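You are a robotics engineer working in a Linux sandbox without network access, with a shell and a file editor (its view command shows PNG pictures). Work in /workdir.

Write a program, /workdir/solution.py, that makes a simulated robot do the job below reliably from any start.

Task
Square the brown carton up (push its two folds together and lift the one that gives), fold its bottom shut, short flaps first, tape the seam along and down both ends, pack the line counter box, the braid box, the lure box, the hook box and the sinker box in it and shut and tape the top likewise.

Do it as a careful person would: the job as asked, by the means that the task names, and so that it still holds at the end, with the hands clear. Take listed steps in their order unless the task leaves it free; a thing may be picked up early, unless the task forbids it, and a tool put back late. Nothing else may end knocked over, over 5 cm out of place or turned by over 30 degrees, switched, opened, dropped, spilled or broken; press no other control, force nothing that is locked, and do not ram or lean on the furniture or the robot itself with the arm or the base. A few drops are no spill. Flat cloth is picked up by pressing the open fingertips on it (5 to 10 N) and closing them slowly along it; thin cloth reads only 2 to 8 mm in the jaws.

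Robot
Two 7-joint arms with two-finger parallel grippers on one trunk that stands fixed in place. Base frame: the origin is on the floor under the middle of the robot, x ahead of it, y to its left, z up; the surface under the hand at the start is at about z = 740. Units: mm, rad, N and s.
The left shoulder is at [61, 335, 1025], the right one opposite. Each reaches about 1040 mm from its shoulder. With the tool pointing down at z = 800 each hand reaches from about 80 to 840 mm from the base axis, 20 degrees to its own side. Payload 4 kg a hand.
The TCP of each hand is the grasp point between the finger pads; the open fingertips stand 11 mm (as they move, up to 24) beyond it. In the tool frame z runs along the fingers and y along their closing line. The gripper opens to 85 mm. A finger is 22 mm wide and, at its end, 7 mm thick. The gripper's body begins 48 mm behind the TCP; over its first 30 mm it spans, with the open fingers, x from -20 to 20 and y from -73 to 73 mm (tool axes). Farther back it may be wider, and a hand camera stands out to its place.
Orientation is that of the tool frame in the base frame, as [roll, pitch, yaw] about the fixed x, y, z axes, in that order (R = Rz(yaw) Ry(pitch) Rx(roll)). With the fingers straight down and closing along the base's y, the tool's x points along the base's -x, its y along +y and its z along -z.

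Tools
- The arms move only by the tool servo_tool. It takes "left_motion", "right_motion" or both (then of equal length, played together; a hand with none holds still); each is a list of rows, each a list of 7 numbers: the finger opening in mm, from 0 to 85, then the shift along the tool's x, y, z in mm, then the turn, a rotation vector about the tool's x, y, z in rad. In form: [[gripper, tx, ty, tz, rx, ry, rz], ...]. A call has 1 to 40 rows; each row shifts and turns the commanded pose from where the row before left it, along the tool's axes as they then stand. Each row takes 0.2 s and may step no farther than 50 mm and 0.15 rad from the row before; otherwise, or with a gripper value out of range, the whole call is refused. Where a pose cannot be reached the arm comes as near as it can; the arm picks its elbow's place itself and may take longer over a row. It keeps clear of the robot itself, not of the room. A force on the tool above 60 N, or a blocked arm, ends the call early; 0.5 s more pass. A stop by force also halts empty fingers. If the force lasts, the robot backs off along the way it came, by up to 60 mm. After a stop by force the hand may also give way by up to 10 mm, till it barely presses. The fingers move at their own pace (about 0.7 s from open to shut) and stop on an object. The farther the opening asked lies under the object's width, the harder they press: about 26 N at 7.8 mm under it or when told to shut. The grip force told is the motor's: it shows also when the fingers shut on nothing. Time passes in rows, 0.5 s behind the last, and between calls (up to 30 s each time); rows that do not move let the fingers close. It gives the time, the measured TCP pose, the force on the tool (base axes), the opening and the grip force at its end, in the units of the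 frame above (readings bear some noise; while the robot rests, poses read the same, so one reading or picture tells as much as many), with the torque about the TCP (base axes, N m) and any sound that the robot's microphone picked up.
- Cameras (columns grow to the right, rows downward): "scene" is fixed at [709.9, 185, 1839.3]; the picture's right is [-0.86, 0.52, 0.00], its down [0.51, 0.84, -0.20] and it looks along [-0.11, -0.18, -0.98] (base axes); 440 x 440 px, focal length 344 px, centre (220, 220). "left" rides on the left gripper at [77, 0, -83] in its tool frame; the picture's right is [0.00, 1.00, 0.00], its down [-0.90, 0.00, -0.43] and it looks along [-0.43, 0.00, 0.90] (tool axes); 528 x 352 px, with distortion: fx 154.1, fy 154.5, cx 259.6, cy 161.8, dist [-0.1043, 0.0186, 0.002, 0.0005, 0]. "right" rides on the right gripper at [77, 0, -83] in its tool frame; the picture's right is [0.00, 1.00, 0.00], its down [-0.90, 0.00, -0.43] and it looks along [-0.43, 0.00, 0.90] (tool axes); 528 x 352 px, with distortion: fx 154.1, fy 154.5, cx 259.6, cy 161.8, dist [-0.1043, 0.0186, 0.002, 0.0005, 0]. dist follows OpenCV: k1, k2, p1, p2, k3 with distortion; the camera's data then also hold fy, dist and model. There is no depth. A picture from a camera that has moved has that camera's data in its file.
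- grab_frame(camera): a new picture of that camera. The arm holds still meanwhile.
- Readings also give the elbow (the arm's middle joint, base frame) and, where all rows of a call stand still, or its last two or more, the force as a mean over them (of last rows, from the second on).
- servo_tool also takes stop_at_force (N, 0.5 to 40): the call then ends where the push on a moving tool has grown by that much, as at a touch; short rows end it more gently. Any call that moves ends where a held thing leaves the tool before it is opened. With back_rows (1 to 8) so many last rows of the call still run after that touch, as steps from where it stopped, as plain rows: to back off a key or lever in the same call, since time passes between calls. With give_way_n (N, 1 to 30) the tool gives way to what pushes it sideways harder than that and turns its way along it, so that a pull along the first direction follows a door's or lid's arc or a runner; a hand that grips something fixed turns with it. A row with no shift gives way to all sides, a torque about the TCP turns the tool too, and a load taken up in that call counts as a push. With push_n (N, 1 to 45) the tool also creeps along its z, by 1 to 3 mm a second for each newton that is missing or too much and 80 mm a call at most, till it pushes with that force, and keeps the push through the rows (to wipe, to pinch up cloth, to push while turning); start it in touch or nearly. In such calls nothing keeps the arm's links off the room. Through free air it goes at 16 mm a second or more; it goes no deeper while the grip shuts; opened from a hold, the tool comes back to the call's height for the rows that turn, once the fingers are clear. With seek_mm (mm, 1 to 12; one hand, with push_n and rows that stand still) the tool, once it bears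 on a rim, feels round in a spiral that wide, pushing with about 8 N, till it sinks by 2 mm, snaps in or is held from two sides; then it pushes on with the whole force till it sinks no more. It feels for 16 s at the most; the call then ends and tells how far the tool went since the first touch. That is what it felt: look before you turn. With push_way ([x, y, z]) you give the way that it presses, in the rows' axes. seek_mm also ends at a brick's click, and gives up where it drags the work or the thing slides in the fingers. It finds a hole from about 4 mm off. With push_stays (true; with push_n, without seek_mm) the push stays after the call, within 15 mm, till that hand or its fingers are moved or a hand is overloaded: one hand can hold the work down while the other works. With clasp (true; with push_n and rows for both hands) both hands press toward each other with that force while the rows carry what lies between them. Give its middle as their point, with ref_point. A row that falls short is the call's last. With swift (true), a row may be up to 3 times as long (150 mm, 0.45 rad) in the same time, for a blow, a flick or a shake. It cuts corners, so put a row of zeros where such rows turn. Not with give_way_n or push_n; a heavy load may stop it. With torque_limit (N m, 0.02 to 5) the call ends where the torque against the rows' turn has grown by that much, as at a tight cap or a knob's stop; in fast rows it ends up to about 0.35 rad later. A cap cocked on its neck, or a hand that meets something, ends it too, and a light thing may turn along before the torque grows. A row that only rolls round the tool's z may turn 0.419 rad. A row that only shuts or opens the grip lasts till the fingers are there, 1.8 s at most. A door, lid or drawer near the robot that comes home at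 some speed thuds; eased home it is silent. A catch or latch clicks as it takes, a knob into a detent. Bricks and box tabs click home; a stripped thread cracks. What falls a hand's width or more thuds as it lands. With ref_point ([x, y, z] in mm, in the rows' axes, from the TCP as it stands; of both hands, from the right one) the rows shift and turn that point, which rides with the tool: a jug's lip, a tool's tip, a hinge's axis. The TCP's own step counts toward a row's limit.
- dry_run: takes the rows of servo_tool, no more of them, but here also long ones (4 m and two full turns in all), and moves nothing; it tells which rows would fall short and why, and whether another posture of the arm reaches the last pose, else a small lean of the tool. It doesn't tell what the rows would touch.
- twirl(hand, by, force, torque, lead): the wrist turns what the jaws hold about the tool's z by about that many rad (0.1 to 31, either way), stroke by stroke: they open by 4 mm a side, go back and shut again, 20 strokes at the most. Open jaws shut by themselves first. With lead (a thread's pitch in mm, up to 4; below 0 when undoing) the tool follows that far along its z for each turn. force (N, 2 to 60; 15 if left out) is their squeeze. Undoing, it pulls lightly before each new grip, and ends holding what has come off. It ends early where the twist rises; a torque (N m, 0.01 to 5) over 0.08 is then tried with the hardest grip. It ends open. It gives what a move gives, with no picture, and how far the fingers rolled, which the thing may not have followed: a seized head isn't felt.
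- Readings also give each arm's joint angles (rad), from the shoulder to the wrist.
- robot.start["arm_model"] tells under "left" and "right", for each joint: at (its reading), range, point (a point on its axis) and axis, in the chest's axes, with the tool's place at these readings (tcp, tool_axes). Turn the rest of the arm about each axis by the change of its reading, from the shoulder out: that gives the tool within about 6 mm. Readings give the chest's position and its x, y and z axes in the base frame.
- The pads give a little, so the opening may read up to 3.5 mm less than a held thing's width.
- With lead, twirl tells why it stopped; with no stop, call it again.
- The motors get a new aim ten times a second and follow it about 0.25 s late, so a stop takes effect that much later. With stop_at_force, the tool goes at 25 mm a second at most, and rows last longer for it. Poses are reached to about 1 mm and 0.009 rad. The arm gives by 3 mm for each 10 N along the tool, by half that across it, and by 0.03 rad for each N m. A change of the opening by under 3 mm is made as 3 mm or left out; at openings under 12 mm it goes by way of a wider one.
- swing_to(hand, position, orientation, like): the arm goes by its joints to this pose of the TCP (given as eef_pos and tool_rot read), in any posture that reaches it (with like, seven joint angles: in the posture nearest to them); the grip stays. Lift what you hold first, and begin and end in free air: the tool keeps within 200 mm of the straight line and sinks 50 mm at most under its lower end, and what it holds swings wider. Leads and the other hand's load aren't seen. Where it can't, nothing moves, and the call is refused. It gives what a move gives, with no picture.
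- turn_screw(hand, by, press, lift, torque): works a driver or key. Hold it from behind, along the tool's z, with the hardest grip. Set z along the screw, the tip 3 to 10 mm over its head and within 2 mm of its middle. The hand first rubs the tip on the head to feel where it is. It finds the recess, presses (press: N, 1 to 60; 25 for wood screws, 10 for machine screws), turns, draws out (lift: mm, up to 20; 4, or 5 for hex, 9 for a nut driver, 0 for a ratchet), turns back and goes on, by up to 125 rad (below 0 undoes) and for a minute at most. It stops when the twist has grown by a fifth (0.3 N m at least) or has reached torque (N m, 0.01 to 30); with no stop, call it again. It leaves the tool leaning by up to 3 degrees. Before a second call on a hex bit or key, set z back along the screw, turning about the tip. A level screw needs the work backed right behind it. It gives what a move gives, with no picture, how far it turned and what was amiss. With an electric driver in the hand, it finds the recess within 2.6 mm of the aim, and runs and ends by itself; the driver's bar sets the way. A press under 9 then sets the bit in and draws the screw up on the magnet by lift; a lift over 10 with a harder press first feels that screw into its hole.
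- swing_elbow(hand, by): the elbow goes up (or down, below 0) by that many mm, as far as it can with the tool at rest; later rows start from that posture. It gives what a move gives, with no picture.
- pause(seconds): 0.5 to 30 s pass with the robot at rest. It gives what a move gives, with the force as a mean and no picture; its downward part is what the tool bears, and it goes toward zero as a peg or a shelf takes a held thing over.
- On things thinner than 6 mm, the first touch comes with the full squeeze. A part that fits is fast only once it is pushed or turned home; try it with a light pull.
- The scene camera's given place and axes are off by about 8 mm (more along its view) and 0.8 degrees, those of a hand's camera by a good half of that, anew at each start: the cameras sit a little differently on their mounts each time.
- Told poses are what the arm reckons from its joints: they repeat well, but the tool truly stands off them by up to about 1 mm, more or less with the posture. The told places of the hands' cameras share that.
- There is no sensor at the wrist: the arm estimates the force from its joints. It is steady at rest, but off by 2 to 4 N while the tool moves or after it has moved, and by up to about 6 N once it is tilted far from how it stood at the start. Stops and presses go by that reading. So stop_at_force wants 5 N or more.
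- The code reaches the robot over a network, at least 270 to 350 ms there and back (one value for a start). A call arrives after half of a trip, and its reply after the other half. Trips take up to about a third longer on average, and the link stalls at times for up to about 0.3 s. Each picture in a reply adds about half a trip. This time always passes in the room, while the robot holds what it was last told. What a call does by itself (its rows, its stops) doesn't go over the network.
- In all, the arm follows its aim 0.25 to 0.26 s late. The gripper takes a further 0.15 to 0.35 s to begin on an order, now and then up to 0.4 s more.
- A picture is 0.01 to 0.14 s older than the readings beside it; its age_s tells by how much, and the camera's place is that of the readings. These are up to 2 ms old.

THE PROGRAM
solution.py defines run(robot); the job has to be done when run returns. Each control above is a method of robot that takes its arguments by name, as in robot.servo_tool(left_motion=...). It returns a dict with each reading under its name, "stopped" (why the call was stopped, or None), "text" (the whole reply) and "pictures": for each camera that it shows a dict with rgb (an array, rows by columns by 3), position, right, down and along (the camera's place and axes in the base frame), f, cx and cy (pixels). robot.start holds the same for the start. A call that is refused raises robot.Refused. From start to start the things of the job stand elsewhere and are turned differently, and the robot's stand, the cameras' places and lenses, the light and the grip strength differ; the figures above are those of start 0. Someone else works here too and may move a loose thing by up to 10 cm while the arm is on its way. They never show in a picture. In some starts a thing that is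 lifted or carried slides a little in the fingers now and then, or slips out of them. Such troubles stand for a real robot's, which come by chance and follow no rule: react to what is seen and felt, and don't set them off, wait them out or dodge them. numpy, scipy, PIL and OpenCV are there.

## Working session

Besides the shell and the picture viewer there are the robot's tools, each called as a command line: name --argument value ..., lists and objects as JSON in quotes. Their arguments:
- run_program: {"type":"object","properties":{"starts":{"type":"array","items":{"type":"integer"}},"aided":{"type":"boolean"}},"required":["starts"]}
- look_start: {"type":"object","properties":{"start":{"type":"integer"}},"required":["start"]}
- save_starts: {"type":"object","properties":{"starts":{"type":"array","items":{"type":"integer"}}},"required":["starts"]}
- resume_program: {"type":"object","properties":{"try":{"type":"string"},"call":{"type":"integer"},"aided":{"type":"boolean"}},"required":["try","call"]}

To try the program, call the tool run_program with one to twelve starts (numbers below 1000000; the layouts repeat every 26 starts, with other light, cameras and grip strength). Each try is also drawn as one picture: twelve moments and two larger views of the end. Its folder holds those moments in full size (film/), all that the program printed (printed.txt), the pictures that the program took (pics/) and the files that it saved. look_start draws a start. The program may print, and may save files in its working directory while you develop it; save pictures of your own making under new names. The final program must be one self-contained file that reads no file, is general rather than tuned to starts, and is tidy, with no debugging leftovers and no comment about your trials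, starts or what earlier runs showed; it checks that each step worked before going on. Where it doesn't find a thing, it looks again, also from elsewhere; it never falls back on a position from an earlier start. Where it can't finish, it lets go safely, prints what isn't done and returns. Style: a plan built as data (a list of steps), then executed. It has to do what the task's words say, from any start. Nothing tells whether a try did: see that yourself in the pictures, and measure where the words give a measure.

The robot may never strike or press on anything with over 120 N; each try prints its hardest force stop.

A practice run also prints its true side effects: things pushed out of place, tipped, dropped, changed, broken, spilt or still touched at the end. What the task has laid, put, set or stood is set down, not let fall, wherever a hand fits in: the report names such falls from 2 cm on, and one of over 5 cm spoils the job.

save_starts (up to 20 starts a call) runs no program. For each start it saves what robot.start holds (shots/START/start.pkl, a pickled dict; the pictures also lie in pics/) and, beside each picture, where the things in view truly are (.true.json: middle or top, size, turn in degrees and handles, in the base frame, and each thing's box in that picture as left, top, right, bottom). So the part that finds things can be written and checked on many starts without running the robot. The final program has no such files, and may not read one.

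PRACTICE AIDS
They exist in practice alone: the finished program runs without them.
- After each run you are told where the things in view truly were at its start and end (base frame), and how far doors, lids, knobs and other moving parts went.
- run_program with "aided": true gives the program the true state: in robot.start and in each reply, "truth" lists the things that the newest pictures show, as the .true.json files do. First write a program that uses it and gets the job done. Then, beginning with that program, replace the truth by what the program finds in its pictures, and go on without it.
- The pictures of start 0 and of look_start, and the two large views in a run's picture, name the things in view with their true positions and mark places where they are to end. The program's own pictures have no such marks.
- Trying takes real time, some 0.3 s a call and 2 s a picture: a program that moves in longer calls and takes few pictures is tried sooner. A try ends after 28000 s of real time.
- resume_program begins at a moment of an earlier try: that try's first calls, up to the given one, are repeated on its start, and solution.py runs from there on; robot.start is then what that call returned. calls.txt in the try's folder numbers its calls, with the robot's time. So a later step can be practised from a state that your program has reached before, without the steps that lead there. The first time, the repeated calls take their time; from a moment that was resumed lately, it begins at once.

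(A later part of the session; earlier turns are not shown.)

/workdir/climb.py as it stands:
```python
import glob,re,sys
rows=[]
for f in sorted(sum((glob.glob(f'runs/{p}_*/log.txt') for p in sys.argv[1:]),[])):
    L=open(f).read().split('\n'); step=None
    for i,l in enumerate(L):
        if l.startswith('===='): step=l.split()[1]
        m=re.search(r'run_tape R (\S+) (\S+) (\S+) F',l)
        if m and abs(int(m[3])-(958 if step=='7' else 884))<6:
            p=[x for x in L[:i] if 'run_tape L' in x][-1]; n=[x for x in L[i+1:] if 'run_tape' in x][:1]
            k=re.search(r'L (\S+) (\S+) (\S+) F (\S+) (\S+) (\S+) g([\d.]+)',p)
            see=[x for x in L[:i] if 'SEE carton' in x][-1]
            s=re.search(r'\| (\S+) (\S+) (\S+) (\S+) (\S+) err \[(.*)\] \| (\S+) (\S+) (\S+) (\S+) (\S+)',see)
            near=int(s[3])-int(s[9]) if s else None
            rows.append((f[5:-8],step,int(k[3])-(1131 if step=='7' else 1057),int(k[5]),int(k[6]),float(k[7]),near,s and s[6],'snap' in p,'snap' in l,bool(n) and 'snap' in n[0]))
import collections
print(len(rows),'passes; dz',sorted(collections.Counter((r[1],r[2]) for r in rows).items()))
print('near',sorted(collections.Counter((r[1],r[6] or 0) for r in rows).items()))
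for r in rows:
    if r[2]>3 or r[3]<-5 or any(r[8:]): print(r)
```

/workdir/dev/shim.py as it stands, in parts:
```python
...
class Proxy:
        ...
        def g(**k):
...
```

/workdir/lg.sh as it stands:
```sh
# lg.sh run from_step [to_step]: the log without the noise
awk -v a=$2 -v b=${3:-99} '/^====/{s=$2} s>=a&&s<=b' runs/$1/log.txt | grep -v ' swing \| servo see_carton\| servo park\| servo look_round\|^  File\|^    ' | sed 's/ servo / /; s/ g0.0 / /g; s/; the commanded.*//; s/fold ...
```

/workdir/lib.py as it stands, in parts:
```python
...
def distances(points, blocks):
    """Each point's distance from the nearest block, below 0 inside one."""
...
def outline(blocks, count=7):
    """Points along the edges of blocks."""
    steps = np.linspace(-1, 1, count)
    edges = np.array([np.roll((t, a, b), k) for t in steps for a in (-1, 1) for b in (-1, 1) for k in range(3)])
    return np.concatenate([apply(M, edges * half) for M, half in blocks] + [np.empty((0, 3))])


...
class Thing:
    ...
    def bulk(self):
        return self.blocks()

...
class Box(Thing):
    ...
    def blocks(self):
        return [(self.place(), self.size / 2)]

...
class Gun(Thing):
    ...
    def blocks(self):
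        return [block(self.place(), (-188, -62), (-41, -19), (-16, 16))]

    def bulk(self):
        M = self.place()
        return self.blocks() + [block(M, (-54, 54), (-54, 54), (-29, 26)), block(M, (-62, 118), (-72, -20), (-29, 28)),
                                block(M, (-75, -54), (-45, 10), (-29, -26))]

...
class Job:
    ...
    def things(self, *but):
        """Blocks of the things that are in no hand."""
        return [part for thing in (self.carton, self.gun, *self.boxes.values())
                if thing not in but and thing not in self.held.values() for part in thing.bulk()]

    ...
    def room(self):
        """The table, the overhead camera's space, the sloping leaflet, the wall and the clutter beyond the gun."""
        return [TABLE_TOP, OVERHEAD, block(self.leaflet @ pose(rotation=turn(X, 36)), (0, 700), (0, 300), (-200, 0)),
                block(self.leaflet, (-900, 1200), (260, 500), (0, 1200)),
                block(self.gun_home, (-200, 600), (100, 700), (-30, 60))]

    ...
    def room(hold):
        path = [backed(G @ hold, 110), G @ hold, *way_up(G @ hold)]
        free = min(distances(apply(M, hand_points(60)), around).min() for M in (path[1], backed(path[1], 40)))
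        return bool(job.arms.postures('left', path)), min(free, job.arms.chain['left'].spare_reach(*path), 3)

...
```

run_program --starts '[3129,3137,1053,1055]' --aided true

```text
start 3129: the program ran to its end; ended at 1273 s after 581 calls; force stops 0; side effects: none; picture: runs/093_start3129/film.png
truly, at the start (base frame, mm): line counter box middle [534.0, -229.0, 760.0], turned 41.0 degrees; brown carton inside top [577.0, 243.0, 818.0], turned -141.0 degrees; braid box middle [651.0, -24.0, 758.0], turned 134.0 degrees; lure box middle [387.0, -92.0, 754.0], turned -119.0 degrees; hook box middle [347.0, -26.0, 752.0], turned 43.0 degrees; sinker box middle [445.0, -155.0, 754.0], turned 170.0 degrees; brown carton back bottom flap middle [433.0, 183.0, 751.0], turned to 0.0 degrees (shut 90.0, open 0.0); brown carton front bottom flap middle [549.0, 277.0, 742.0], turned to 0.0 degrees (shut 90.0, open 0.0); brown carton left bottom flap middle [579.0, 296.0, 748.0], turned to 0.0 degrees (shut 90.0, open 0.0); brown carton back wall middle [489.0, 114.0, 751.0], turned to 178.0 degrees (shut 90.0, open 0.0); brown carton left wall middle [632.0, 230.0, 748.0], turned to 2.0 degrees (shut 90.0, open 0.0); brown carton right wall middle [461.0, 92.0, 744.0], turned to 2.0 degrees (shut 90.0, open 0.0); brown carton back top flap middle [545.0, 45.0, 751.0], turned to 0.0 degrees (shut 90.0, open 0.0); brown carton front top flap middle [661.0, 139.0, 742.0], turned to 0.0 degrees (shut 90.0, open 0.0); brown carton left top flap middle [686.0, 164.0, 748.0], turned to 0.0 degrees (shut 90.0, open 0.0); carton leaflet middle [861.0, -202.0, 825.0], turned -139.0 degrees
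truly, at the end (base frame, mm): brown carton middle [680.0, 201.0, 792.0], turned -72.0 degrees; brown carton left wall middle [573.0, 282.0, 792.0], turned to 88.1 degrees (shut 90.0, open 0.0); brown carton left top flap middle [586.0, 246.0, 839.0], turned to 90.0 degrees (shut 90.0, open 0.0); brown carton back top flap middle [571.0, 161.0, 843.0], turned to 90.2 degrees (shut 90.0, open 0.0)
truly, parts that move: brown carton back bottom flap turns from 90 (shut) to 0 (open) degrees: 0 at the start, -2.3 to 90.3 on the way, 90 at the end; brown carton front bottom flap turns from 90 (shut) to 0 (open) degrees: 0 at the start, 0 to 90.3 on the way, 90 at the end; brown carton left bottom flap turns from 90 (shut) to 0 (open) degrees: 0 at the start, 0 to 133.2 on the way, 89.7 at the end; brown carton back wall turns from 90 (shut) to 0 (open) degrees: 178 at the start, 45 to 178 on the way, 91.9 at the end; brown carton left wall turns from 90 (shut) to 0 (open) degrees: 2 at the start, 2 to 135 on the way, 88.1 at the end; brown carton right wall turns from 90 (shut) to 0 (open) degrees: 2 at the start, 2 to 92.8 on the way, 88.1 at the end; brown carton back top flap turns from 90 (shut) to 0 (open) degrees: 0 at the start, -3.3 to 90.7 on the way, 90.2 at the end; brown carton front top flap turns from 90 (shut) to 0 (open) degrees: 0 at the start, -0.8 to 90.3 on the way, 90.3 at the end
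At 810 s a thing has slipped out of the left hand.
At 1187 s a thing has slipped out of the left hand.
done 18

start 3137: the program ran to its end; ended at 1266 s after 576 calls; force stops 0; side effects: none; picture: runs/093_start3137/film.png
truly, at the start (base frame, mm): line counter box middle [660.0, -130.0, 760.0], turned -68.0 degrees; brown carton inside top [626.0, 246.0, 818.0], turned -116.0 degrees; braid box middle [514.0, -137.0, 758.0], turned 130.0 degrees; lure box middle [387.0, -42.0, 754.0], turned 151.0 degrees; hook box middle [493.0, -30.0, 752.0], turned 138.0 degrees; sinker box middle [395.0, 85.0, 754.0], turned 168.0 degrees; brown carton back bottom flap middle [521.0, 131.0, 751.0], turned to 0.0 degrees (shut 90.0, open 0.0); brown carton back wall middle [601.0, 92.0, 751.0], turned to 178.0 degrees (shut 90.0, open 0.0); brown carton front bottom flap middle [586.0, 266.0, 742.0], turned to 0.0 degrees (shut 90.0, open 0.0); brown carton left bottom flap middle [605.0, 295.0, 748.0], turned to 0.0 degrees (shut 90.0, open 0.0); brown carton back top flap middle [681.0, 53.0, 751.0], turned to 0.0 degrees (shut 90.0, open 0.0); brown carton left wall middle [682.0, 258.0, 748.0], turned to 2.0 degrees (shut 90.0, open 0.0); brown carton left top flap middle [758.0, 221.0, 748.0], turned to 0.0 degrees (shut 90.0, open 0.0); brown carton front top flap middle [746.0, 188.0, 742.0], turned to 0.0 degrees (shut 90.0, open 0.0)
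truly, at the end (base frame, mm): brown carton middle [721.0, 138.0, 792.0], turned -78.0 degrees; brown carton left wall middle [623.0, 229.0, 792.0], turned to 87.7 degrees (shut 90.0, open 0.0)
truly, parts that move: brown carton back bottom flap turns from 90 (shut) to 0 (open) degrees: 0 at the start, -2.7 to 90.3 on the way, 90.1 at the end; brown carton back wall turns from 90 (shut) to 0 (open) degrees: 178 at the start, 45 to 178 on the way, 92.3 at the end; brown carton front bottom flap turns from 90 (shut) to 0 (open) degrees: 0 at the start, 0 to 90.3 on the way, 90 at the end; brown carton left bottom flap turns from 90 (shut) to 0 (open) degrees: 0 at the start, 0 to 131.9 on the way, 89.7 at the end; brown carton back top flap turns from 90 (shut) to 0 (open) degrees: 0 at the start, -4.5 to 90.6 on the way, 90.2 at the end; brown carton left wall turns from 90 (shut) to 0 (open) degrees: 2 at the start, 2 to 135 on the way, 87.7 at the end; brown carton left top flap turns from 90 (shut) to 0 (open) degrees: 0 at the start, 0 to 128.5 on the way, 90 at the end; brown carton front top flap turns from 90 (shut) to 0 (open) degrees: 0 at the start, -0.5 to 90.3 on the way, 90.3 at the end
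done 18

start 1053: the program ran to its end; ended at 1326 s after 613 calls; force stops 0; side effects: none; picture: runs/093_start1053/film.png
truly, at the start (base frame, mm): line counter box middle [637.0, -292.0, 760.0], turned 44.0 degrees; brown carton inside top [637.0, 128.0, 818.0], turned -119.0 degrees; braid box middle [755.0, -131.0, 758.0], turned 39.0 degrees; lure box middle [425.0, -132.0, 754.0], turned -124.0 degrees; hook box middle [379.0, -34.0, 752.0], turned -73.0 degrees; sinker box middle [548.0, -195.0, 754.0], turned 27.0 degrees; brown carton left bottom flap middle [619.0, 178.0, 748.0], turned to 0.0 degrees (shut 90.0, open 0.0); brown carton back wall middle [603.0, -25.0, 751.0], turned to 178.0 degrees (shut 90.0, open 0.0); brown carton front bottom flap middle [598.0, 149.0, 742.0], turned to 0.0 degrees (shut 90.0, open 0.0); brown carton back bottom flap middle [525.0, 18.0, 751.0], turned to 0.0 degrees (shut 90.0, open 0.0); brown carton back top flap middle [681.0, -68.0, 751.0], turned to 0.0 degrees (shut 90.0, open 0.0); brown carton left wall middle [693.0, 137.0, 748.0], turned to 2.0 degrees (shut 90.0, open 0.0); brown carton left top flap middle [767.0, 96.0, 748.0], turned to 0.0 degrees (shut 90.0, open 0.0)
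truly, at the end (base frame, mm): brown carton middle [707.0, 73.0, 792.0], turned -92.0 degrees
truly, parts that move: brown carton left bottom flap turns from 90 (shut) to 0 (open) degrees: 0 at the start, 0 to 133 on the way, 89.7 at the end; brown carton back wall turns from 90 (shut) to 0 (open) degrees: 178 at the start, 45 to 178 on the way, 91.8 at the end; brown carton front bottom flap turns from 90 (shut) to 0 (open) degrees: 0 at the start, 0 to 90.5 on the way, 90 at the end; brown carton back bottom flap turns from 90 (shut) to 0 (open) degrees: 0 at the start, -2.7 to 90.3 on the way, 90 at the end; brown carton back top flap turns from 90 (shut) to 0 (open) degrees: 0 at the start, -2.5 to 90.3 on the way, 90.2 at the end; brown carton left wall turns from 90 (shut) to 0 (open) degrees: 2 at the start, 2 to 135 on the way, 88.2 at the end; brown carton left top flap turns from 90 (shut) to 0 (open) degrees: 0 at the start, 0 to 127.5 on the way, 90 at the end; brown carton front top flap turns from 90 (shut) to 0 (open) degrees: 0 at the start, -0.9 to 90.3 on the way, 90.3 at the end
At 928 s a thing has slipped out of the left hand.
done 18

start 1055: the program ran to its end; ended at 853 s after 357 calls; force stops 0; side effects: none; picture: runs/093_start1055/film.png
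truly, at the start (base frame, mm): line counter box middle [652.0, -215.0, 760.0], turned 23.0 degrees; brown carton inside top [690.0, 159.0, 818.0], turned -135.0 degrees; braid box middle [532.0, -186.0, 758.0], turned -137.0 degrees; lure box middle [477.0, -131.0, 754.0], turned -134.0 degrees; hook box middle [429.0, -83.0, 752.0], turned -137.0 degrees; sinker box middle [366.0, -54.0, 754.0], turned 133.0 degrees; brown carton back bottom flap middle [552.0, 84.0, 751.0], turned to 0.0 degrees (shut 90.0, open 0.0); brown carton front bottom flap middle [658.0, 190.0, 742.0], turned to 0.0 degrees (shut 90.0, open 0.0); brown carton left bottom flap middle [686.0, 212.0, 748.0], turned to 0.0 degrees (shut 90.0, open 0.0); brown carton back wall middle [615.0, 21.0, 751.0], turned to 178.0 degrees (shut 90.0, open 0.0); brown carton left wall middle [746.0, 152.0, 748.0], turned to 2.0 degrees (shut 90.0, open 0.0); brown carton back top flap middle [678.0, -42.0, 751.0], turned to 0.0 degrees (shut 90.0, open 0.0)
truly, at the end (base frame, mm): brown carton middle [556.0, 88.0, 866.0], turned -81.0 degrees; line counter box middle [652.0, -215.0, 760.0], turned 23.0 degrees; brown carton inside top [632.0, 100.0, 911.0], turned -81.0 degrees; braid box middle [532.0, -186.0, 758.0], turned -137.0 degrees; lure box middle [477.0, -131.0, 754.0], turned -134.0 degrees; hook box middle [429.0, -83.0, 752.0], turned -137.0 degrees; sinker box middle [366.0, -54.0, 754.0], turned 133.0 degrees; brown carton left bottom flap middle [619.0, 169.0, 914.0], turned to 88.8 degrees (shut 90.0, open 0.0); brown carton left wall middle [614.0, 207.0, 866.0], turned to 87.4 degrees (shut 90.0, open 0.0); brown carton right bottom flap middle [645.0, 24.0, 914.0], turned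 to 88.8 degrees (shut 90.0, open 0.0); brown carton right wall middle [650.0, -13.0, 866.0], turned to 87.4 degrees (shut 90.0, open 0.0); brown carton front bottom flap middle [586.0, 93.0, 940.0], turned to 53.2 degrees (shut 90.0, open 0.0); brown carton back bottom flap middle [678.0, 101.0, 940.0], turned to 53.2 degrees (shut 90.0, open 0.0); brown carton left top flap middle [614.0, 207.0, 782.0], turned to 0.4 degrees (shut 90.0, open 0.0); brown carton right top flap middle [650.0, -14.0, 782.0], turned to -0.0 degrees (shut 90.0, open 0.0); brown carton back wall middle [708.0, 106.0, 866.0], turned to 92.6 degrees (shut 90.0, open 0.0)
truly, parts that move: brown carton back bottom flap turns from 90 (shut) to 0 (open) degrees: 0 at the start, -2.5 to 90.3 on the way, 53.2 at the end; brown carton front bottom flap turns from 90 (shut) to 0 (open) degrees: 0 at the start, 0 to 90.3 on the way, 53.2 at the end; brown carton left bottom flap turns from 90 (shut) to 0 (open) degrees: 0 at the start, 0 to 133.3 on the way, 88.8 at the end; brown carton back wall turns from 90 (shut) to 0 (open) degrees: 178 at the start, 45 to 178 on the way, 92.6 at the end; brown carton left wall turns from 90 (shut) to 0 (open) degrees: 2 at the start, 2 to 135 on the way, 87.4 at the end; brown carton back top flap turns from 90 (shut) to 0 (open) degrees: 0 at the start, 0 to 4.3 on the way, 1.2 at the end; brown carton left top flap turns from 90 (shut) to 0 (open) degrees: 0 at the start, 0 to 0.4 on the way, 0.4 at the end; brown carton front top flap turns from 90 (shut) to 0 (open) degrees: 0 at the start, 0 to 1.6 on the way, 1.6 at the end
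At 474 s a thing has slipped out of the left hand.
At 552 s a thing has slipped out of the left hand.
Could not tape the bottom: the left arm finds no way to [ 739.  186.  876.].
Could not tape the bottom: the left arm finds no way to [ 739.  186.  876.].
Could not tape the bottom: the left arm finds no way to [ 739.  186.  876.].
FAILED step 7 Trouble('not done')
```

```bash
cd /workdir && W=150 bash lg.sh 093_start1055 7 7 | grep -v 'SEE carton\|withdraw\| dry ' | head -60; ls runs/093_start1055/film
```

```text
==== 7 tape the bottom
173 445s hold_flaps R 646 140 1006 F 0 1 -0  
174 448s hold_flaps R 647 140 935 F 1 1 11  
181 460s approach L 888 195 843 F -2 1 0 g60.4  
  SEE tape gun #25  0s a69 27 [929.7 157.  -43. ] err [ 4.8  1.7  0.  -0.   0. ]
184 462s lift_gun L 920 166 808 F -3 2 1 g60.4  
185 464s lift_gun L 952 137 773 F -2 2 -1 g60.4  
186 467s lift_gun L 951 136 774 F -1 1 -0 g22.0  
  SEE held #26 tape gun [-2.5  1.   1.3 -1.5  0.  -0.2] 68 40 None
188 474s lift_gun L 878 204 926 F -4 1 -1  STOP 23 stopped in row 23 (left hand): the held thing left the tool; heard: thud
189 476s let_go L 878 204 926 F -4 1 -1 g60.4  
190 478s tape_seam R 522 83 1012 F 2 -0 0  
  SEE tape gun att0 #27  17s a68 28 [ 824.9  196.   318.8] err [ 3.7  1.8  0.  -1.2  0. ]
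202 519s hold_flaps R 638 140 1005 F 1 2 -1  
203 522s hold_flaps R 640 141 936 F 1 -1 10  
  SEE tape gun #30  0s a69 33 [ 824.7  195.6  319.4] err [ 3.8  1.4  0.  -0.6  0. ]
215 538s lift_gun L 814 205 808 F -2 1 -1 g60.4  
216 540s lift_gun L 847 176 773 F -2 1 -1 g60.4  
217 543s lift_gun L 847 176 774 F -2 2 -0 g22.4  
  SEE held #31 tape gun [-1.1  1.4  2.4 -1.3 -0.3 -0.3] 70 25 None
219 550s lift_gun L 771 240 925 F -1 0 -6 g22.4  
221 552s take_gun L 768 230 1098 F -2 1 0  STOP 24 stopped in row 5 (left hand): the held thing left the tool;  heard: thud
222 554s let_go L 768 230 1098 F -2 1 0 g60.0  
223 557s tape_seam R 516 81 1012 F 2 1 -1  
  SEE tape gun att0 #32 FAIL 18s a13 0 [746.4 250.8 -43.4] err [-6.  49.1 11.   8.6 90. ]
230 584s see L 558 483 987 F -0 -0 -1 g60.0  
232 587s see R 558 -110 985 F -0 0 -1  
  SEE tape gun att0 #33 FAIL 10s a16 -1 [746.4 250.8 -43.4] 
237 600s see L 486 417 987 F -2 1 -3 g60.0  
239 601s see R 486 -44 985 F 1 2 -2  
  SEE tape gun att1 #34  11s a68 17 [ 721.9  207.1  308.3] 
251 636s approach L 582 220 1186 F 0 -1 -3 g60.0  
261 647s approach L 582 220 1186 F 0 1 -0 g60.0  
  TROUBLE NoWay('the left arm finds no way to [ 739.  186.  876.]') ['f', 'tape_seam', 'restore_gun', 'lift_gun', 'approach', 'travel']
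288 716s approach L 582 220 1186 F -1 1 -1 g60.0  
298 726s approach L 582 220 1185 F 0 -1 -1 g60.0  
  TROUBLE NoWay('the left arm finds no way to [ 739.  186.  876.]') ['f', 'tape_seam', 'restore_gun', 'lift_gun', 'approach', 'travel']
325 801s approach L 582 219 1186 F -2 0 -2 g60.0  
335 812s approach L 582 219 1186 F -2 2 -2 g60.0  
  TROUBLE NoWay('the left arm finds no way to [ 739.  186.  876.]') ['f', 'tape_seam', 'restore_gun', 'lift_gun', 'approach', 'travel']
Traceback (most recent call last):
<run_path>.Trouble: not done

00_0s.png
01_69s.png
02_94s.png
03_130s.png
04_218s.png
05_286s.png
06_356s.png
07_484s.png
08_562s.png
09_674s.png
10_764s.png
11_853s.png
```

View /workdir/runs/093_start1055/film.png

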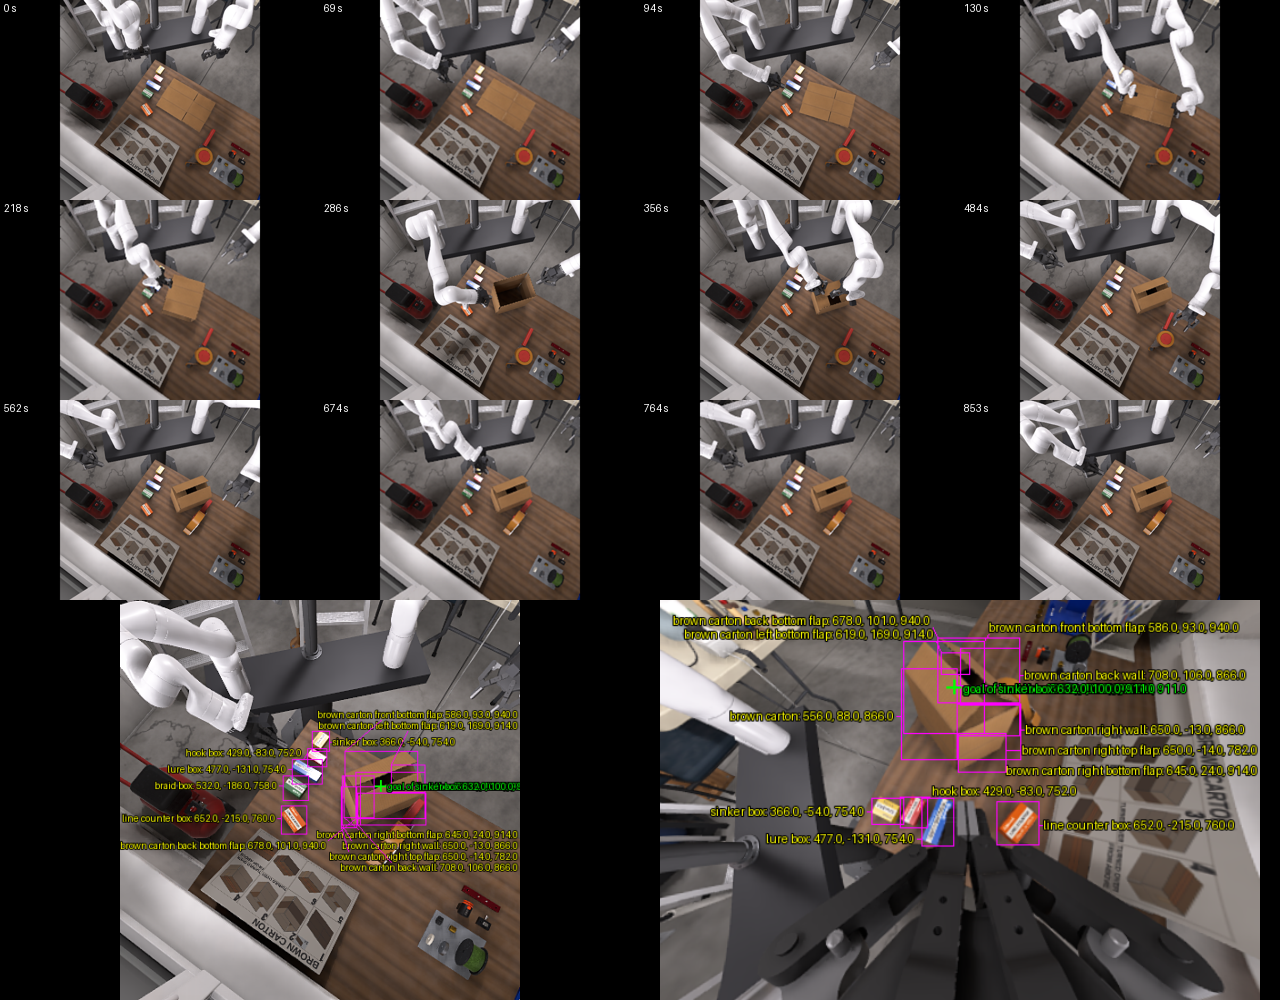

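```bash
cd /workdir; cat t_drop.py; wc -l fake.py; grep -h -A12 'the held thing left the tool' runs/0[5-9]*/log.txt | grep 'SEE tape gun' | grep -v FAIL | cut -c1-75 | head; grep -H 'left the tool' runs/0[5-9]*/log.txt | grep 'gun\|run_tape L' | sed 's/ q\[[^]]*\]//g; s/log.txt//; s/runs.//' | cut -c1-70; python climb.py 093 | cut -c1-200; grep -h -B1 'run_tape R .* 9[45][0-9] F\|run_tape R .* 8[78][0-9] F' runs/093*/log.txt | grep 'run_tape L' | awk '{printf "%s/%s ", $8,$12}'
```

```text
import sys
args=sys.argv[1:]; sys.argv=['x']; 
src=open('fake.py').read().split('for n in map(int,sys.argv[1:])')[0]; exec(src); sys.argv=['x']*int(args[2])
rng=np.random.default_rng(int(args[0]))
def reply(s,text=''):
    r=_rep(s,text)
    for h in HANDS:
        if s.g[h]==0:
            o=OTHER[h]; M=inverse(s.M[o]@s.job.grasp[o] if o in s.job.held else s.job.gun.place())@s.M[h]
            r[h+'_grip_width']=W.setdefault(h,50 if h=='right' else np.abs(M[:3,1])@(0,22,32))
        else: W.pop(h,None)
    return r
W={}; _rep=Fake.reply; Fake.reply=reply
for k in range(int(args[1])):
    n=int(rng.integers(26)); t0=time.time(); f=Fake(n); job=f.job=Job(f); l=L[n]; f.step=5
    job.stand_by(vec(600,60,780))
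    job.gun.put(upright(*l['hub'][:2],769,l['hub'][2])); job.gun_home=job.gun.place()
    for kk,b in job.boxes.items():
        c,y,_=l['boxes'].get(kk,((300,0),0,0)); b.put(upright(*c,b.state[2],y))
    job.box_places=[b.place()[:2,3] for b in job.boxes.values()]
    job.edge=upright(*l['edge'][0],740,l['edge'][1]); job.leaflet=upright(*l['leaf'][0],740,l['leaf'][1]+180)
    job.leaflet=job.leaflet@pose((apply(inverse(job.leaflet),job.gun.place()[:3,3])[0]+130,0,0))
    job.carton.put(upright(300,-700,744,0))
    draw_gun_near(job); job.gun_rest=job.gun.place()
    job.carton.lying=False; job.carton.state[6:]=[90]+[55]*4+[0]*4
    job.carton.put(job.best_spot(ON_LEGS,closing_works()+clasping_works(0),20))
    att=int(rng.choice(eval(args[3]))) if len(args)>3 else int(rng.integers(4)); g=job.gun; home=apply(g.place(),Gun.HANDLE); yaw=g.state[3]
    for _ in range(999):
        g.lie(att,TABLE); u=rng.uniform(); g.state[:2]=home[:2]*u+(1-u)*vec(650,330)+rng.normal(0,40,2); g.state[3]=-90*(1-u)+u*((yaw+180)%360-180)+rng.normal(0,25)
        P=outline(g.bulk(),9)
        if distances(P,job.things(g)+job.room()[2:]).min()>3 and apply(inverse(job.edge),P)[:,1].max()<40: break
    job.park('right'); g.fallen=True; info='%d att %d %s car %s'%(n,att,np.r_[apply(g.place(),Gun.HANDLE)[:2],g.state[3]],job.carton.state[[0,1,3]])
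    try: restore_gun(job)
    except Trouble as e:
        tb=e.__traceback__
        while tb.tb_next: tb=tb.tb_next
        v=tb.tb_frame.f_locals
        if 'leads' in v:
            A=job.arms; h=v['hand']; o=OTHER[h]; p=v['path']; hp=apply(p[0],hand_points(A.opening[h]))
            info+=' [obst %.0f other %.0f load %.0f marks %s]'%(distances(hp,A.obstacles()).min(),distances(hp,A.body(o)).min(),distances(hp,[(A.pose(o)@M,x) for M,x in A.load[o]]).min() if A.load[o] else 99,[(round(m,2),(100*q).round()) for m,q in A.postures(h,p,taken=A.body(o))[:2]])
        info+=' TROUBLE %s in %s'%(e,[x.name+':%d'%x.lineno for x in traceback.extract_tb(e.__traceback__)][1:-1])
    print(info,'sw',f.sw,'%.0fs'%(time.time()-t0),*['%s %s %.0f;'%(*k[1:],v) for k,v in f.notes.items()],flush=True)
113 fake.py
  SEE tape gun #89  0s a62 24 [920.8 208.6 -47.5] err [ 4.8 -1.4  0.  -0.5 
  SEE tape gun #93  0s a54 20 [979.8 170.9 -49.8] err [  8.9 -28.2   0.   1
  SEE tape gun #27  0s a75 44 [1001.2  186.1  -33. ] err [ 6.1  1.7  0.  -2
  SEE tape gun att0 #93  10s a72 29 [ 818.7  175.8  306.5] err [ 6.2  1.2 -
  SEE tape gun #94  0s a71 38 [ 818.3  174.9  307.3] err [ 6.7  0.4 -2.  -0
  SEE tape gun att2 #97  9s a57 26 [ 791.8  202.9  340.7] err [  5.8  -0.8 
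  SEE tape gun att2 #98  0s a53 23 [ 790.8  202.   340.7] err [   5.2    0.
  SEE tape gun att0 #93  10s a78 54 [ 781.7  162.6  313.9] err [ 5.7  2.4  
  SEE tape gun #94  0s a73 68 [ 780.8  161.3  314.8] err [ 6.   0.8  0.  -0
  SEE tape gun att0 #96  11s a58 55 [ 846.8  192.8  307.9] err [ 3.6 -0.6  
050_start3/:522 1181s servo lay_gun_down L 854 265 1063 F 2 -3 -3 g0.0
052_start108/:490 1106s servo take_gun L 835 262 827 F 1 0 -1 g0.0  ST
053_start121/:522 1146s servo take_gun L 882 218 907 F 2 1 -2 g0.0  ST
053_start129/:195 528s servo take_gun L 908 223 880 F 0 -1 0 g0.0  STO
067_start525/:532 1144s servo run_tape L 829 174 946 F -2 1 -3 g0.0  S
067_start525/:552 1190s servo lay_gun_down L 881 221 867 F -3 2 -3 g0.
068_start549/:515 1176s servo run_tape L 787 191 1025 F 0 1 -1 g0.0  S
069_start554/:519 1142s servo lift_gun L 864 170 834 F -1 1 0 g0.0  ST
069_start554/:598 1299s servo lift_gun L 844 192 924 F 0 -2 -1 g0.0  S
072_start560/:706 1568s servo lift_gun L 880 221 860 F 1 4 0 g0.0  STO
093_start1055/:188 474s servo lift_gun L 878 204 926 F -4 1 -1 g0.0  S
093_start1055/:221 552s servo take_gun L 768 230 1098 F -2 1 0 g0.0  S
093_start3129/:542 1187s servo lay_gun_down L 851 270 970 F -2 -1 3 g0
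9 passes; dz [(('16', -51), 1), (('16', 0), 1), (('16', 2), 1), (('16', 3), 1), (('7', -50), 1), (('7', -49), 1), (('7', 1), 1), (('7', 2), 1), (('7', 3), 1)]
near [(('16', 85), 3), (('16', 86), 1), (('7', 84), 2), (('7', 85), 3)]
1134/4 1082/3 1057/3 1006/2 1133/6 1081/7 1060/7 1006/8 1132/4 1078/-0 1059/4 1005/0 
```

```bash
cd /workdir && sed -n 1,60p fake.py | cut -c1-170 | grep -n "see\|sight\|glimpse\|import\|lib" ; python - <<'E'
s=open('t_drop.py').read()
s=s.replace("        if distances(P,job.things(g)+job.room()[2:]).min()>3 and","        if distances(outline(g.blocks(),9),job.carton.bulk()).min()<TIGHT and distances(P,job.things(g)+job.room()[2:]).min()>3 and")
s=s.replace("rng=np.random","import os; TIGHT=float(os.environ.get('TIGHT',999))\nrng=np.random",1)
open('t_drop.py','w').write(s)
E
(TIGHT=55 timeout 500 python t_drop.py 1 14 1 > v/d1.txt 2>&1 &) ; TIGHT=55 timeout 500 python t_drop.py 2 14 1 > v/d2.txt 2>&1; sleep 20; cat v/d1.txt v/d2.txt | sed 's/marks.*\] TROUBLE/ T/; s/car \[[^]]*\]//' | cut -c1-130
```

```text
1:import sys,time,pickle,traceback
2:import lib, tools
3:from lib import *
22:        who=[x for x in traceback.extract_stack() if x.filename.endswith('lib.py') and x.name not in ('go','move','grip','travel','glide','swing','wait','roll','squeeze')
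12 att 2 [794. 192. -47.]  sw 9 24s lift_gun l hand-thing -3;
20 att 1 [ 747.  198. -100.]  sw 9 23s lift_gun l hand-thing -7; lift_gun l table 0;
  spare [71, 58, 58, 77, 63] postures 8 carton [600.   0.  75.] gun [770.  99. -33.] [1099.  -32.]
   [  51.   97.   62.   97.  -69.  109. -250.] [749. 112. 889.] -12 hand-things; 
   [  26.   93.   -3.   95.   -8.   99. -280.] [749. 112. 889.] -12 hand-things; 
  before (array([-149.,   50.,  -65.,  193.,  -60.,  133.,  229.]), array([ 371., -425., 1020.]))
  now [ 740.  115. 1069.] [  41.   87.   61.   52.  -60.  155. -270.] turn (np.float64(180.27756377319935), np.float64(0.0))
   None [ 740.  115. 1069.] 92 hand-things; [744. 114. 979.] 21 hand-things; [749. 112. 889.] -12 hand-things; 
   0 [ 740.  115. 1069.] 92 hand-things; [ 740.  115. 1069.] 92 hand-things; [744. 114. 979.] 21 hand-things; [749. 112. 889.] -12
   100 [ 740.  115. 1069.] 92 hand-things; [ 682.  134. 1168.] 48 arm-room; [ 696.  129. 1113.] 103 arm-room; [ 722.  121. 1001.] 
24 att 3 [770.  99. -33.]  [obst -12 other 558 load 99  T the left arm finds no way to [749. 112. 889.] in ['restore_gun:1830', 'l
  spare [119, 72, 74, 111, 114] postures 8 carton [610.  20.  80.] gun [811.  87. -19.] [1092.  -20.]
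   [ 27.  86.  -6. 122.   7.  50.  -2.] [780.  98. 884.] -11 hand-things; 
   [ 50.  88.  40. 123. -60.  57.  43.] [780.  98. 884.] -11 hand-things; 
  before (array([-148.,   50.,  -64.,  193.,  -61.,  133.,  229.]), array([ 371., -425., 1020.]))
  now [ 780.   98. 1064.] [27. 73. -8. 89.  5. 97. -0.] turn (np.float64(180.0), np.float64(0.0))
   None [ 780.   98. 1064.] 115 hand-things; [780.  98. 944.] 26 hand-things; 
   0 [ 780.   98. 1064.] 115 hand-things; [ 780.   98. 1064.] 115 hand-things; [780.  98. 944.] 26 hand-things; 
   100 [ 780.   98. 1064.] 115 hand-things; [ 771.  101. 1164.] 86 arm-room; [ 773.  100. 1108.] 141 arm-room; [776.  99. 996.] 62
13 att 3 [811.  87. -19.]  [obst -11 other 554 load 99  T the left arm finds no way to [780.  98. 884.] in ['restore_gun:1830', 'l
14 att 1 [665. 263. -73.]  sw 3 26s
  spare [121, 83, 85, 116, 114] postures 10 carton [650.  90.  95.] gun [810. 193. -37.] [1031.  121.]
   [ 12.  86.  17. 123. -71.  70. 107.] [784. 213. 884.] -13 hand-things; 
   [-11.  88. -29. 122. -15.  60.  72.] [784. 213. 884.] -13 hand-things; 
  before (array([-172.,   66., -107.,  192.,  -40.,  120.,  203.]), array([ 371., -425., 1020.]))
  now [ 784.  213. 1064.] [ 15.  73.  29.  90. -59. 113.  81.] turn (np.float64(180.0), np.float64(0.0))
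   None [ 784.  213. 1064.] 98 hand-things; [784. 213. 944.] 9 hand-things; 
   0 [ 784.  213. 1064.] 98 hand-things; [ 784.  213. 1064.] 98 hand-things; [784. 213. 944.] 9 hand-things; 
   100 [ 784.  213. 1064.] 98 hand-things; [ 784.  213. 1164.] 85 arm-room; [ 784.  213. 1108.] 138 hand-things; [784. 213. 996.] 
12 att 3 [810. 193. -37.]  [obst -13 other 667 load 99  T the left arm finds no way to [784. 213. 884.] in ['restore_gun:1830', 'l
4 att 0 [738. 266. -81.]  sw 0 2s
8 att 0 [684. 273. -64.]  sw 1 28s
2 att 0 [819. 169. -22.]  sw 1 21s lift_gun l hand-thing -5;
16 att 3 [765. 177. -61.]  sw 3 34s lay_gun_down l arm-thing -3; let_go l arm-thing -3;
16 att 3 [830. 156.   0.]  sw 7 14s lift_gun l hand-thing -8; regrip_gun limit q7 3; lay_gun_down l arm-thing -1; let_go l arm-thi
11 att 0 [739. 227. -63.]  sw 0 3s
  spare [24, 39, 38, 38, 14] postures 9 carton [630.  90.  95.] gun [715. 219. -42.] [1036.   93.]
   [  17.  108.   -4.   61.    3.  144. -260.] [736. 200. 876.] -20 hand-things; 
   [  26.  108.   29.   62.  -27.  145. -250.] [736. 200. 876.] -20 hand-things; 
  before (array([-155.,   53.,  -76.,  192.,  -56.,  130.,  223.]), array([ 371., -425., 1020.]))
  now [ 677.  212. 1056.] [  25.   85.   25.   53.  -20.  176. -253.] turn (np.float64(189.73665961010286), np.float64(0.0))
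   None [ 677.  212. 1056.] 75 hand-things; [706. 206. 966.] -10 hand-things; [736. 200. 876.] -20 hand-things; 
   0 [ 677.  212. 1056.] 75 hand-things; [ 677.  212. 1056.] 75 hand-things; [706. 206. 966.] -10 hand-things; [736. 200. 876.] -2
   100 [ 677.  212. 1056.] 75 hand-things; [ 618.  224. 1156.] 47 arm-room; [ 638.  220. 1109.] 93 arm-room; [ 677.  212. 1016.] 3
7 att 1 [715. 219. -42.]  [obst -20 other 627 load 99  T the left arm finds no way to [736. 200. 876.] in ['restore_gun:1830', 'li
  spare [180, 109, 112, 159, 182] postures 12 carton [660.  70.  90.] gun [856. 161. -31.] [1126.   47.]
   [  21.   92.   32.  149. -167.   55.  188.] [796. 197. 840.] -11 hand-things; 
   [  -2.   91.   -9.  148. -147.   30.  188.] [796. 197. 840.] -11 hand-things; 
  before (array([-119.,   42.,  -24.,  193.,  -71.,  145.,  244.]), array([ 371., -425., 1020.]))
  now [ 796.  197. 1020.] [  21.   66.   32.  133. -101.   67.  118.] turn (np.float64(180.0), np.float64(0.0))
   None [ 796.  197. 1020.] 65 hand-things; [796. 197. 901.] -11 hand-things; 
   0 [ 796.  197. 1020.] 65 hand-things; [ 796.  197. 1020.] 65 hand-things; [796. 197. 901.] -11 hand-things; 
   100 [ 796.  197. 1020.] 65 hand-things; [ 796.  197. 1120.] 142 arm-room; [ 796.  197. 1064.] 100 hand-things; [796. 197. 952.]
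21 att 1 [856. 161. -31.]  [obst -11 other 664 load 99  T the left arm finds no way to [796. 197. 840.] in ['restore_gun:1830', 'l
15 att 2 [791. 210. -25.]  sw 1 18s lift_gun l hand-thing -4;
11 att 1 [749. 160. -68.]  sw 1 40s
  spare [-31, -13, -14, -15, -41] postures 0 carton [650.  90.  95.] gun [794. 273. -95.] [1039.  111.]
  before (array([-89.,  41.,  17., 195., -79., 157., 256.]), array([ 371., -425., 1020.]))
  now [ 859.  239. 1087.] [ -6.  86.  16.  75. -87. 107. 113.] turn (np.float64(206.37457741762051), np.float64(133.3224412237501)
   None no follow
   0 no follow
   100 no follow
17 att 3 [794. 273. -95.]  [obst 46 other 727 load 99  T the left arm finds no way to [794. 270. 893.] in ['restore_gun:1830', 'li
0 att 0 [775. 211. -32.]  sw 2 21s lift_gun l hand-thing -4;
16 att 0 [716. 201. -52.]  sw 1 3s lay_gun_down l arm-thing -4; let_go l arm-thing -4;
17 att 3 [757. 264. -76.]  sw 1 9s
9 att 0 [650. 292. -50.]  sw 4 15s lift_gun l hand-thing -3; pass_gun l arm-thing -11;
1 att 0 [727. 212. -68.]  sw 4 22s
3 att 2 [628. 226. -52.]  TROUBLE the hands find no way to meet at the tape gun in ['restore_gun:1833', 'regrip_gun:1795'] sw 1 7s
  spare [33, 59, 58, 51, 21] postures 9 carton [560. 160. 110.] gun [669. 216. -50.] [995. 139.]
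   [  25.  103.    3.   69.    3.  149. -251.] [694. 186. 884.] -6 hand-things; 
   [  35.  104.   34.   70.  -24.  150. -240.] [694. 186. 884.] -6 hand-things; 
  before (array([-125.,   43.,  -31.,  194.,  -70.,  143.,  242.]), array([ 371., -425., 1020.]))
  now [ 646.  197. 1064.] [  33.   85.   32.   51.  -18.  187. -242.] turn (np.float64(186.81541692269417), np.float64(0.0))
   None [ 646.  197. 1064.] 87 hand-things; [670. 192. 974.] 2 hand-things; [694. 186. 884.] -6 hand-things; 
   0 [ 646.  197. 1064.] 87 hand-things; [ 646.  197. 1064.] 87 hand-things; [670. 192. 974.] 2 hand-things; [694. 186. 884.] -6 h
   100 [ 646.  197. 1064.] 87 hand-things; [ 600.  208. 1130.] 73 arm-room; [ 577.  214. 1163.] 41 arm-room; [ 616.  204. 1070.] 9
9 att 0 [669. 216. -50.]  [obst -6 other 594 load 99  T the left arm finds no way to [694. 186. 884.] in ['restore_gun:1830', 'lif
1 att 3 [749. 209. -67.]  sw 1 25s
19 att 0 [753. 317. -77.]  sw 0 2s
6 att 2 [768. 249. -23.]  sw 2 17s lift_gun l hand-thing -5;
```

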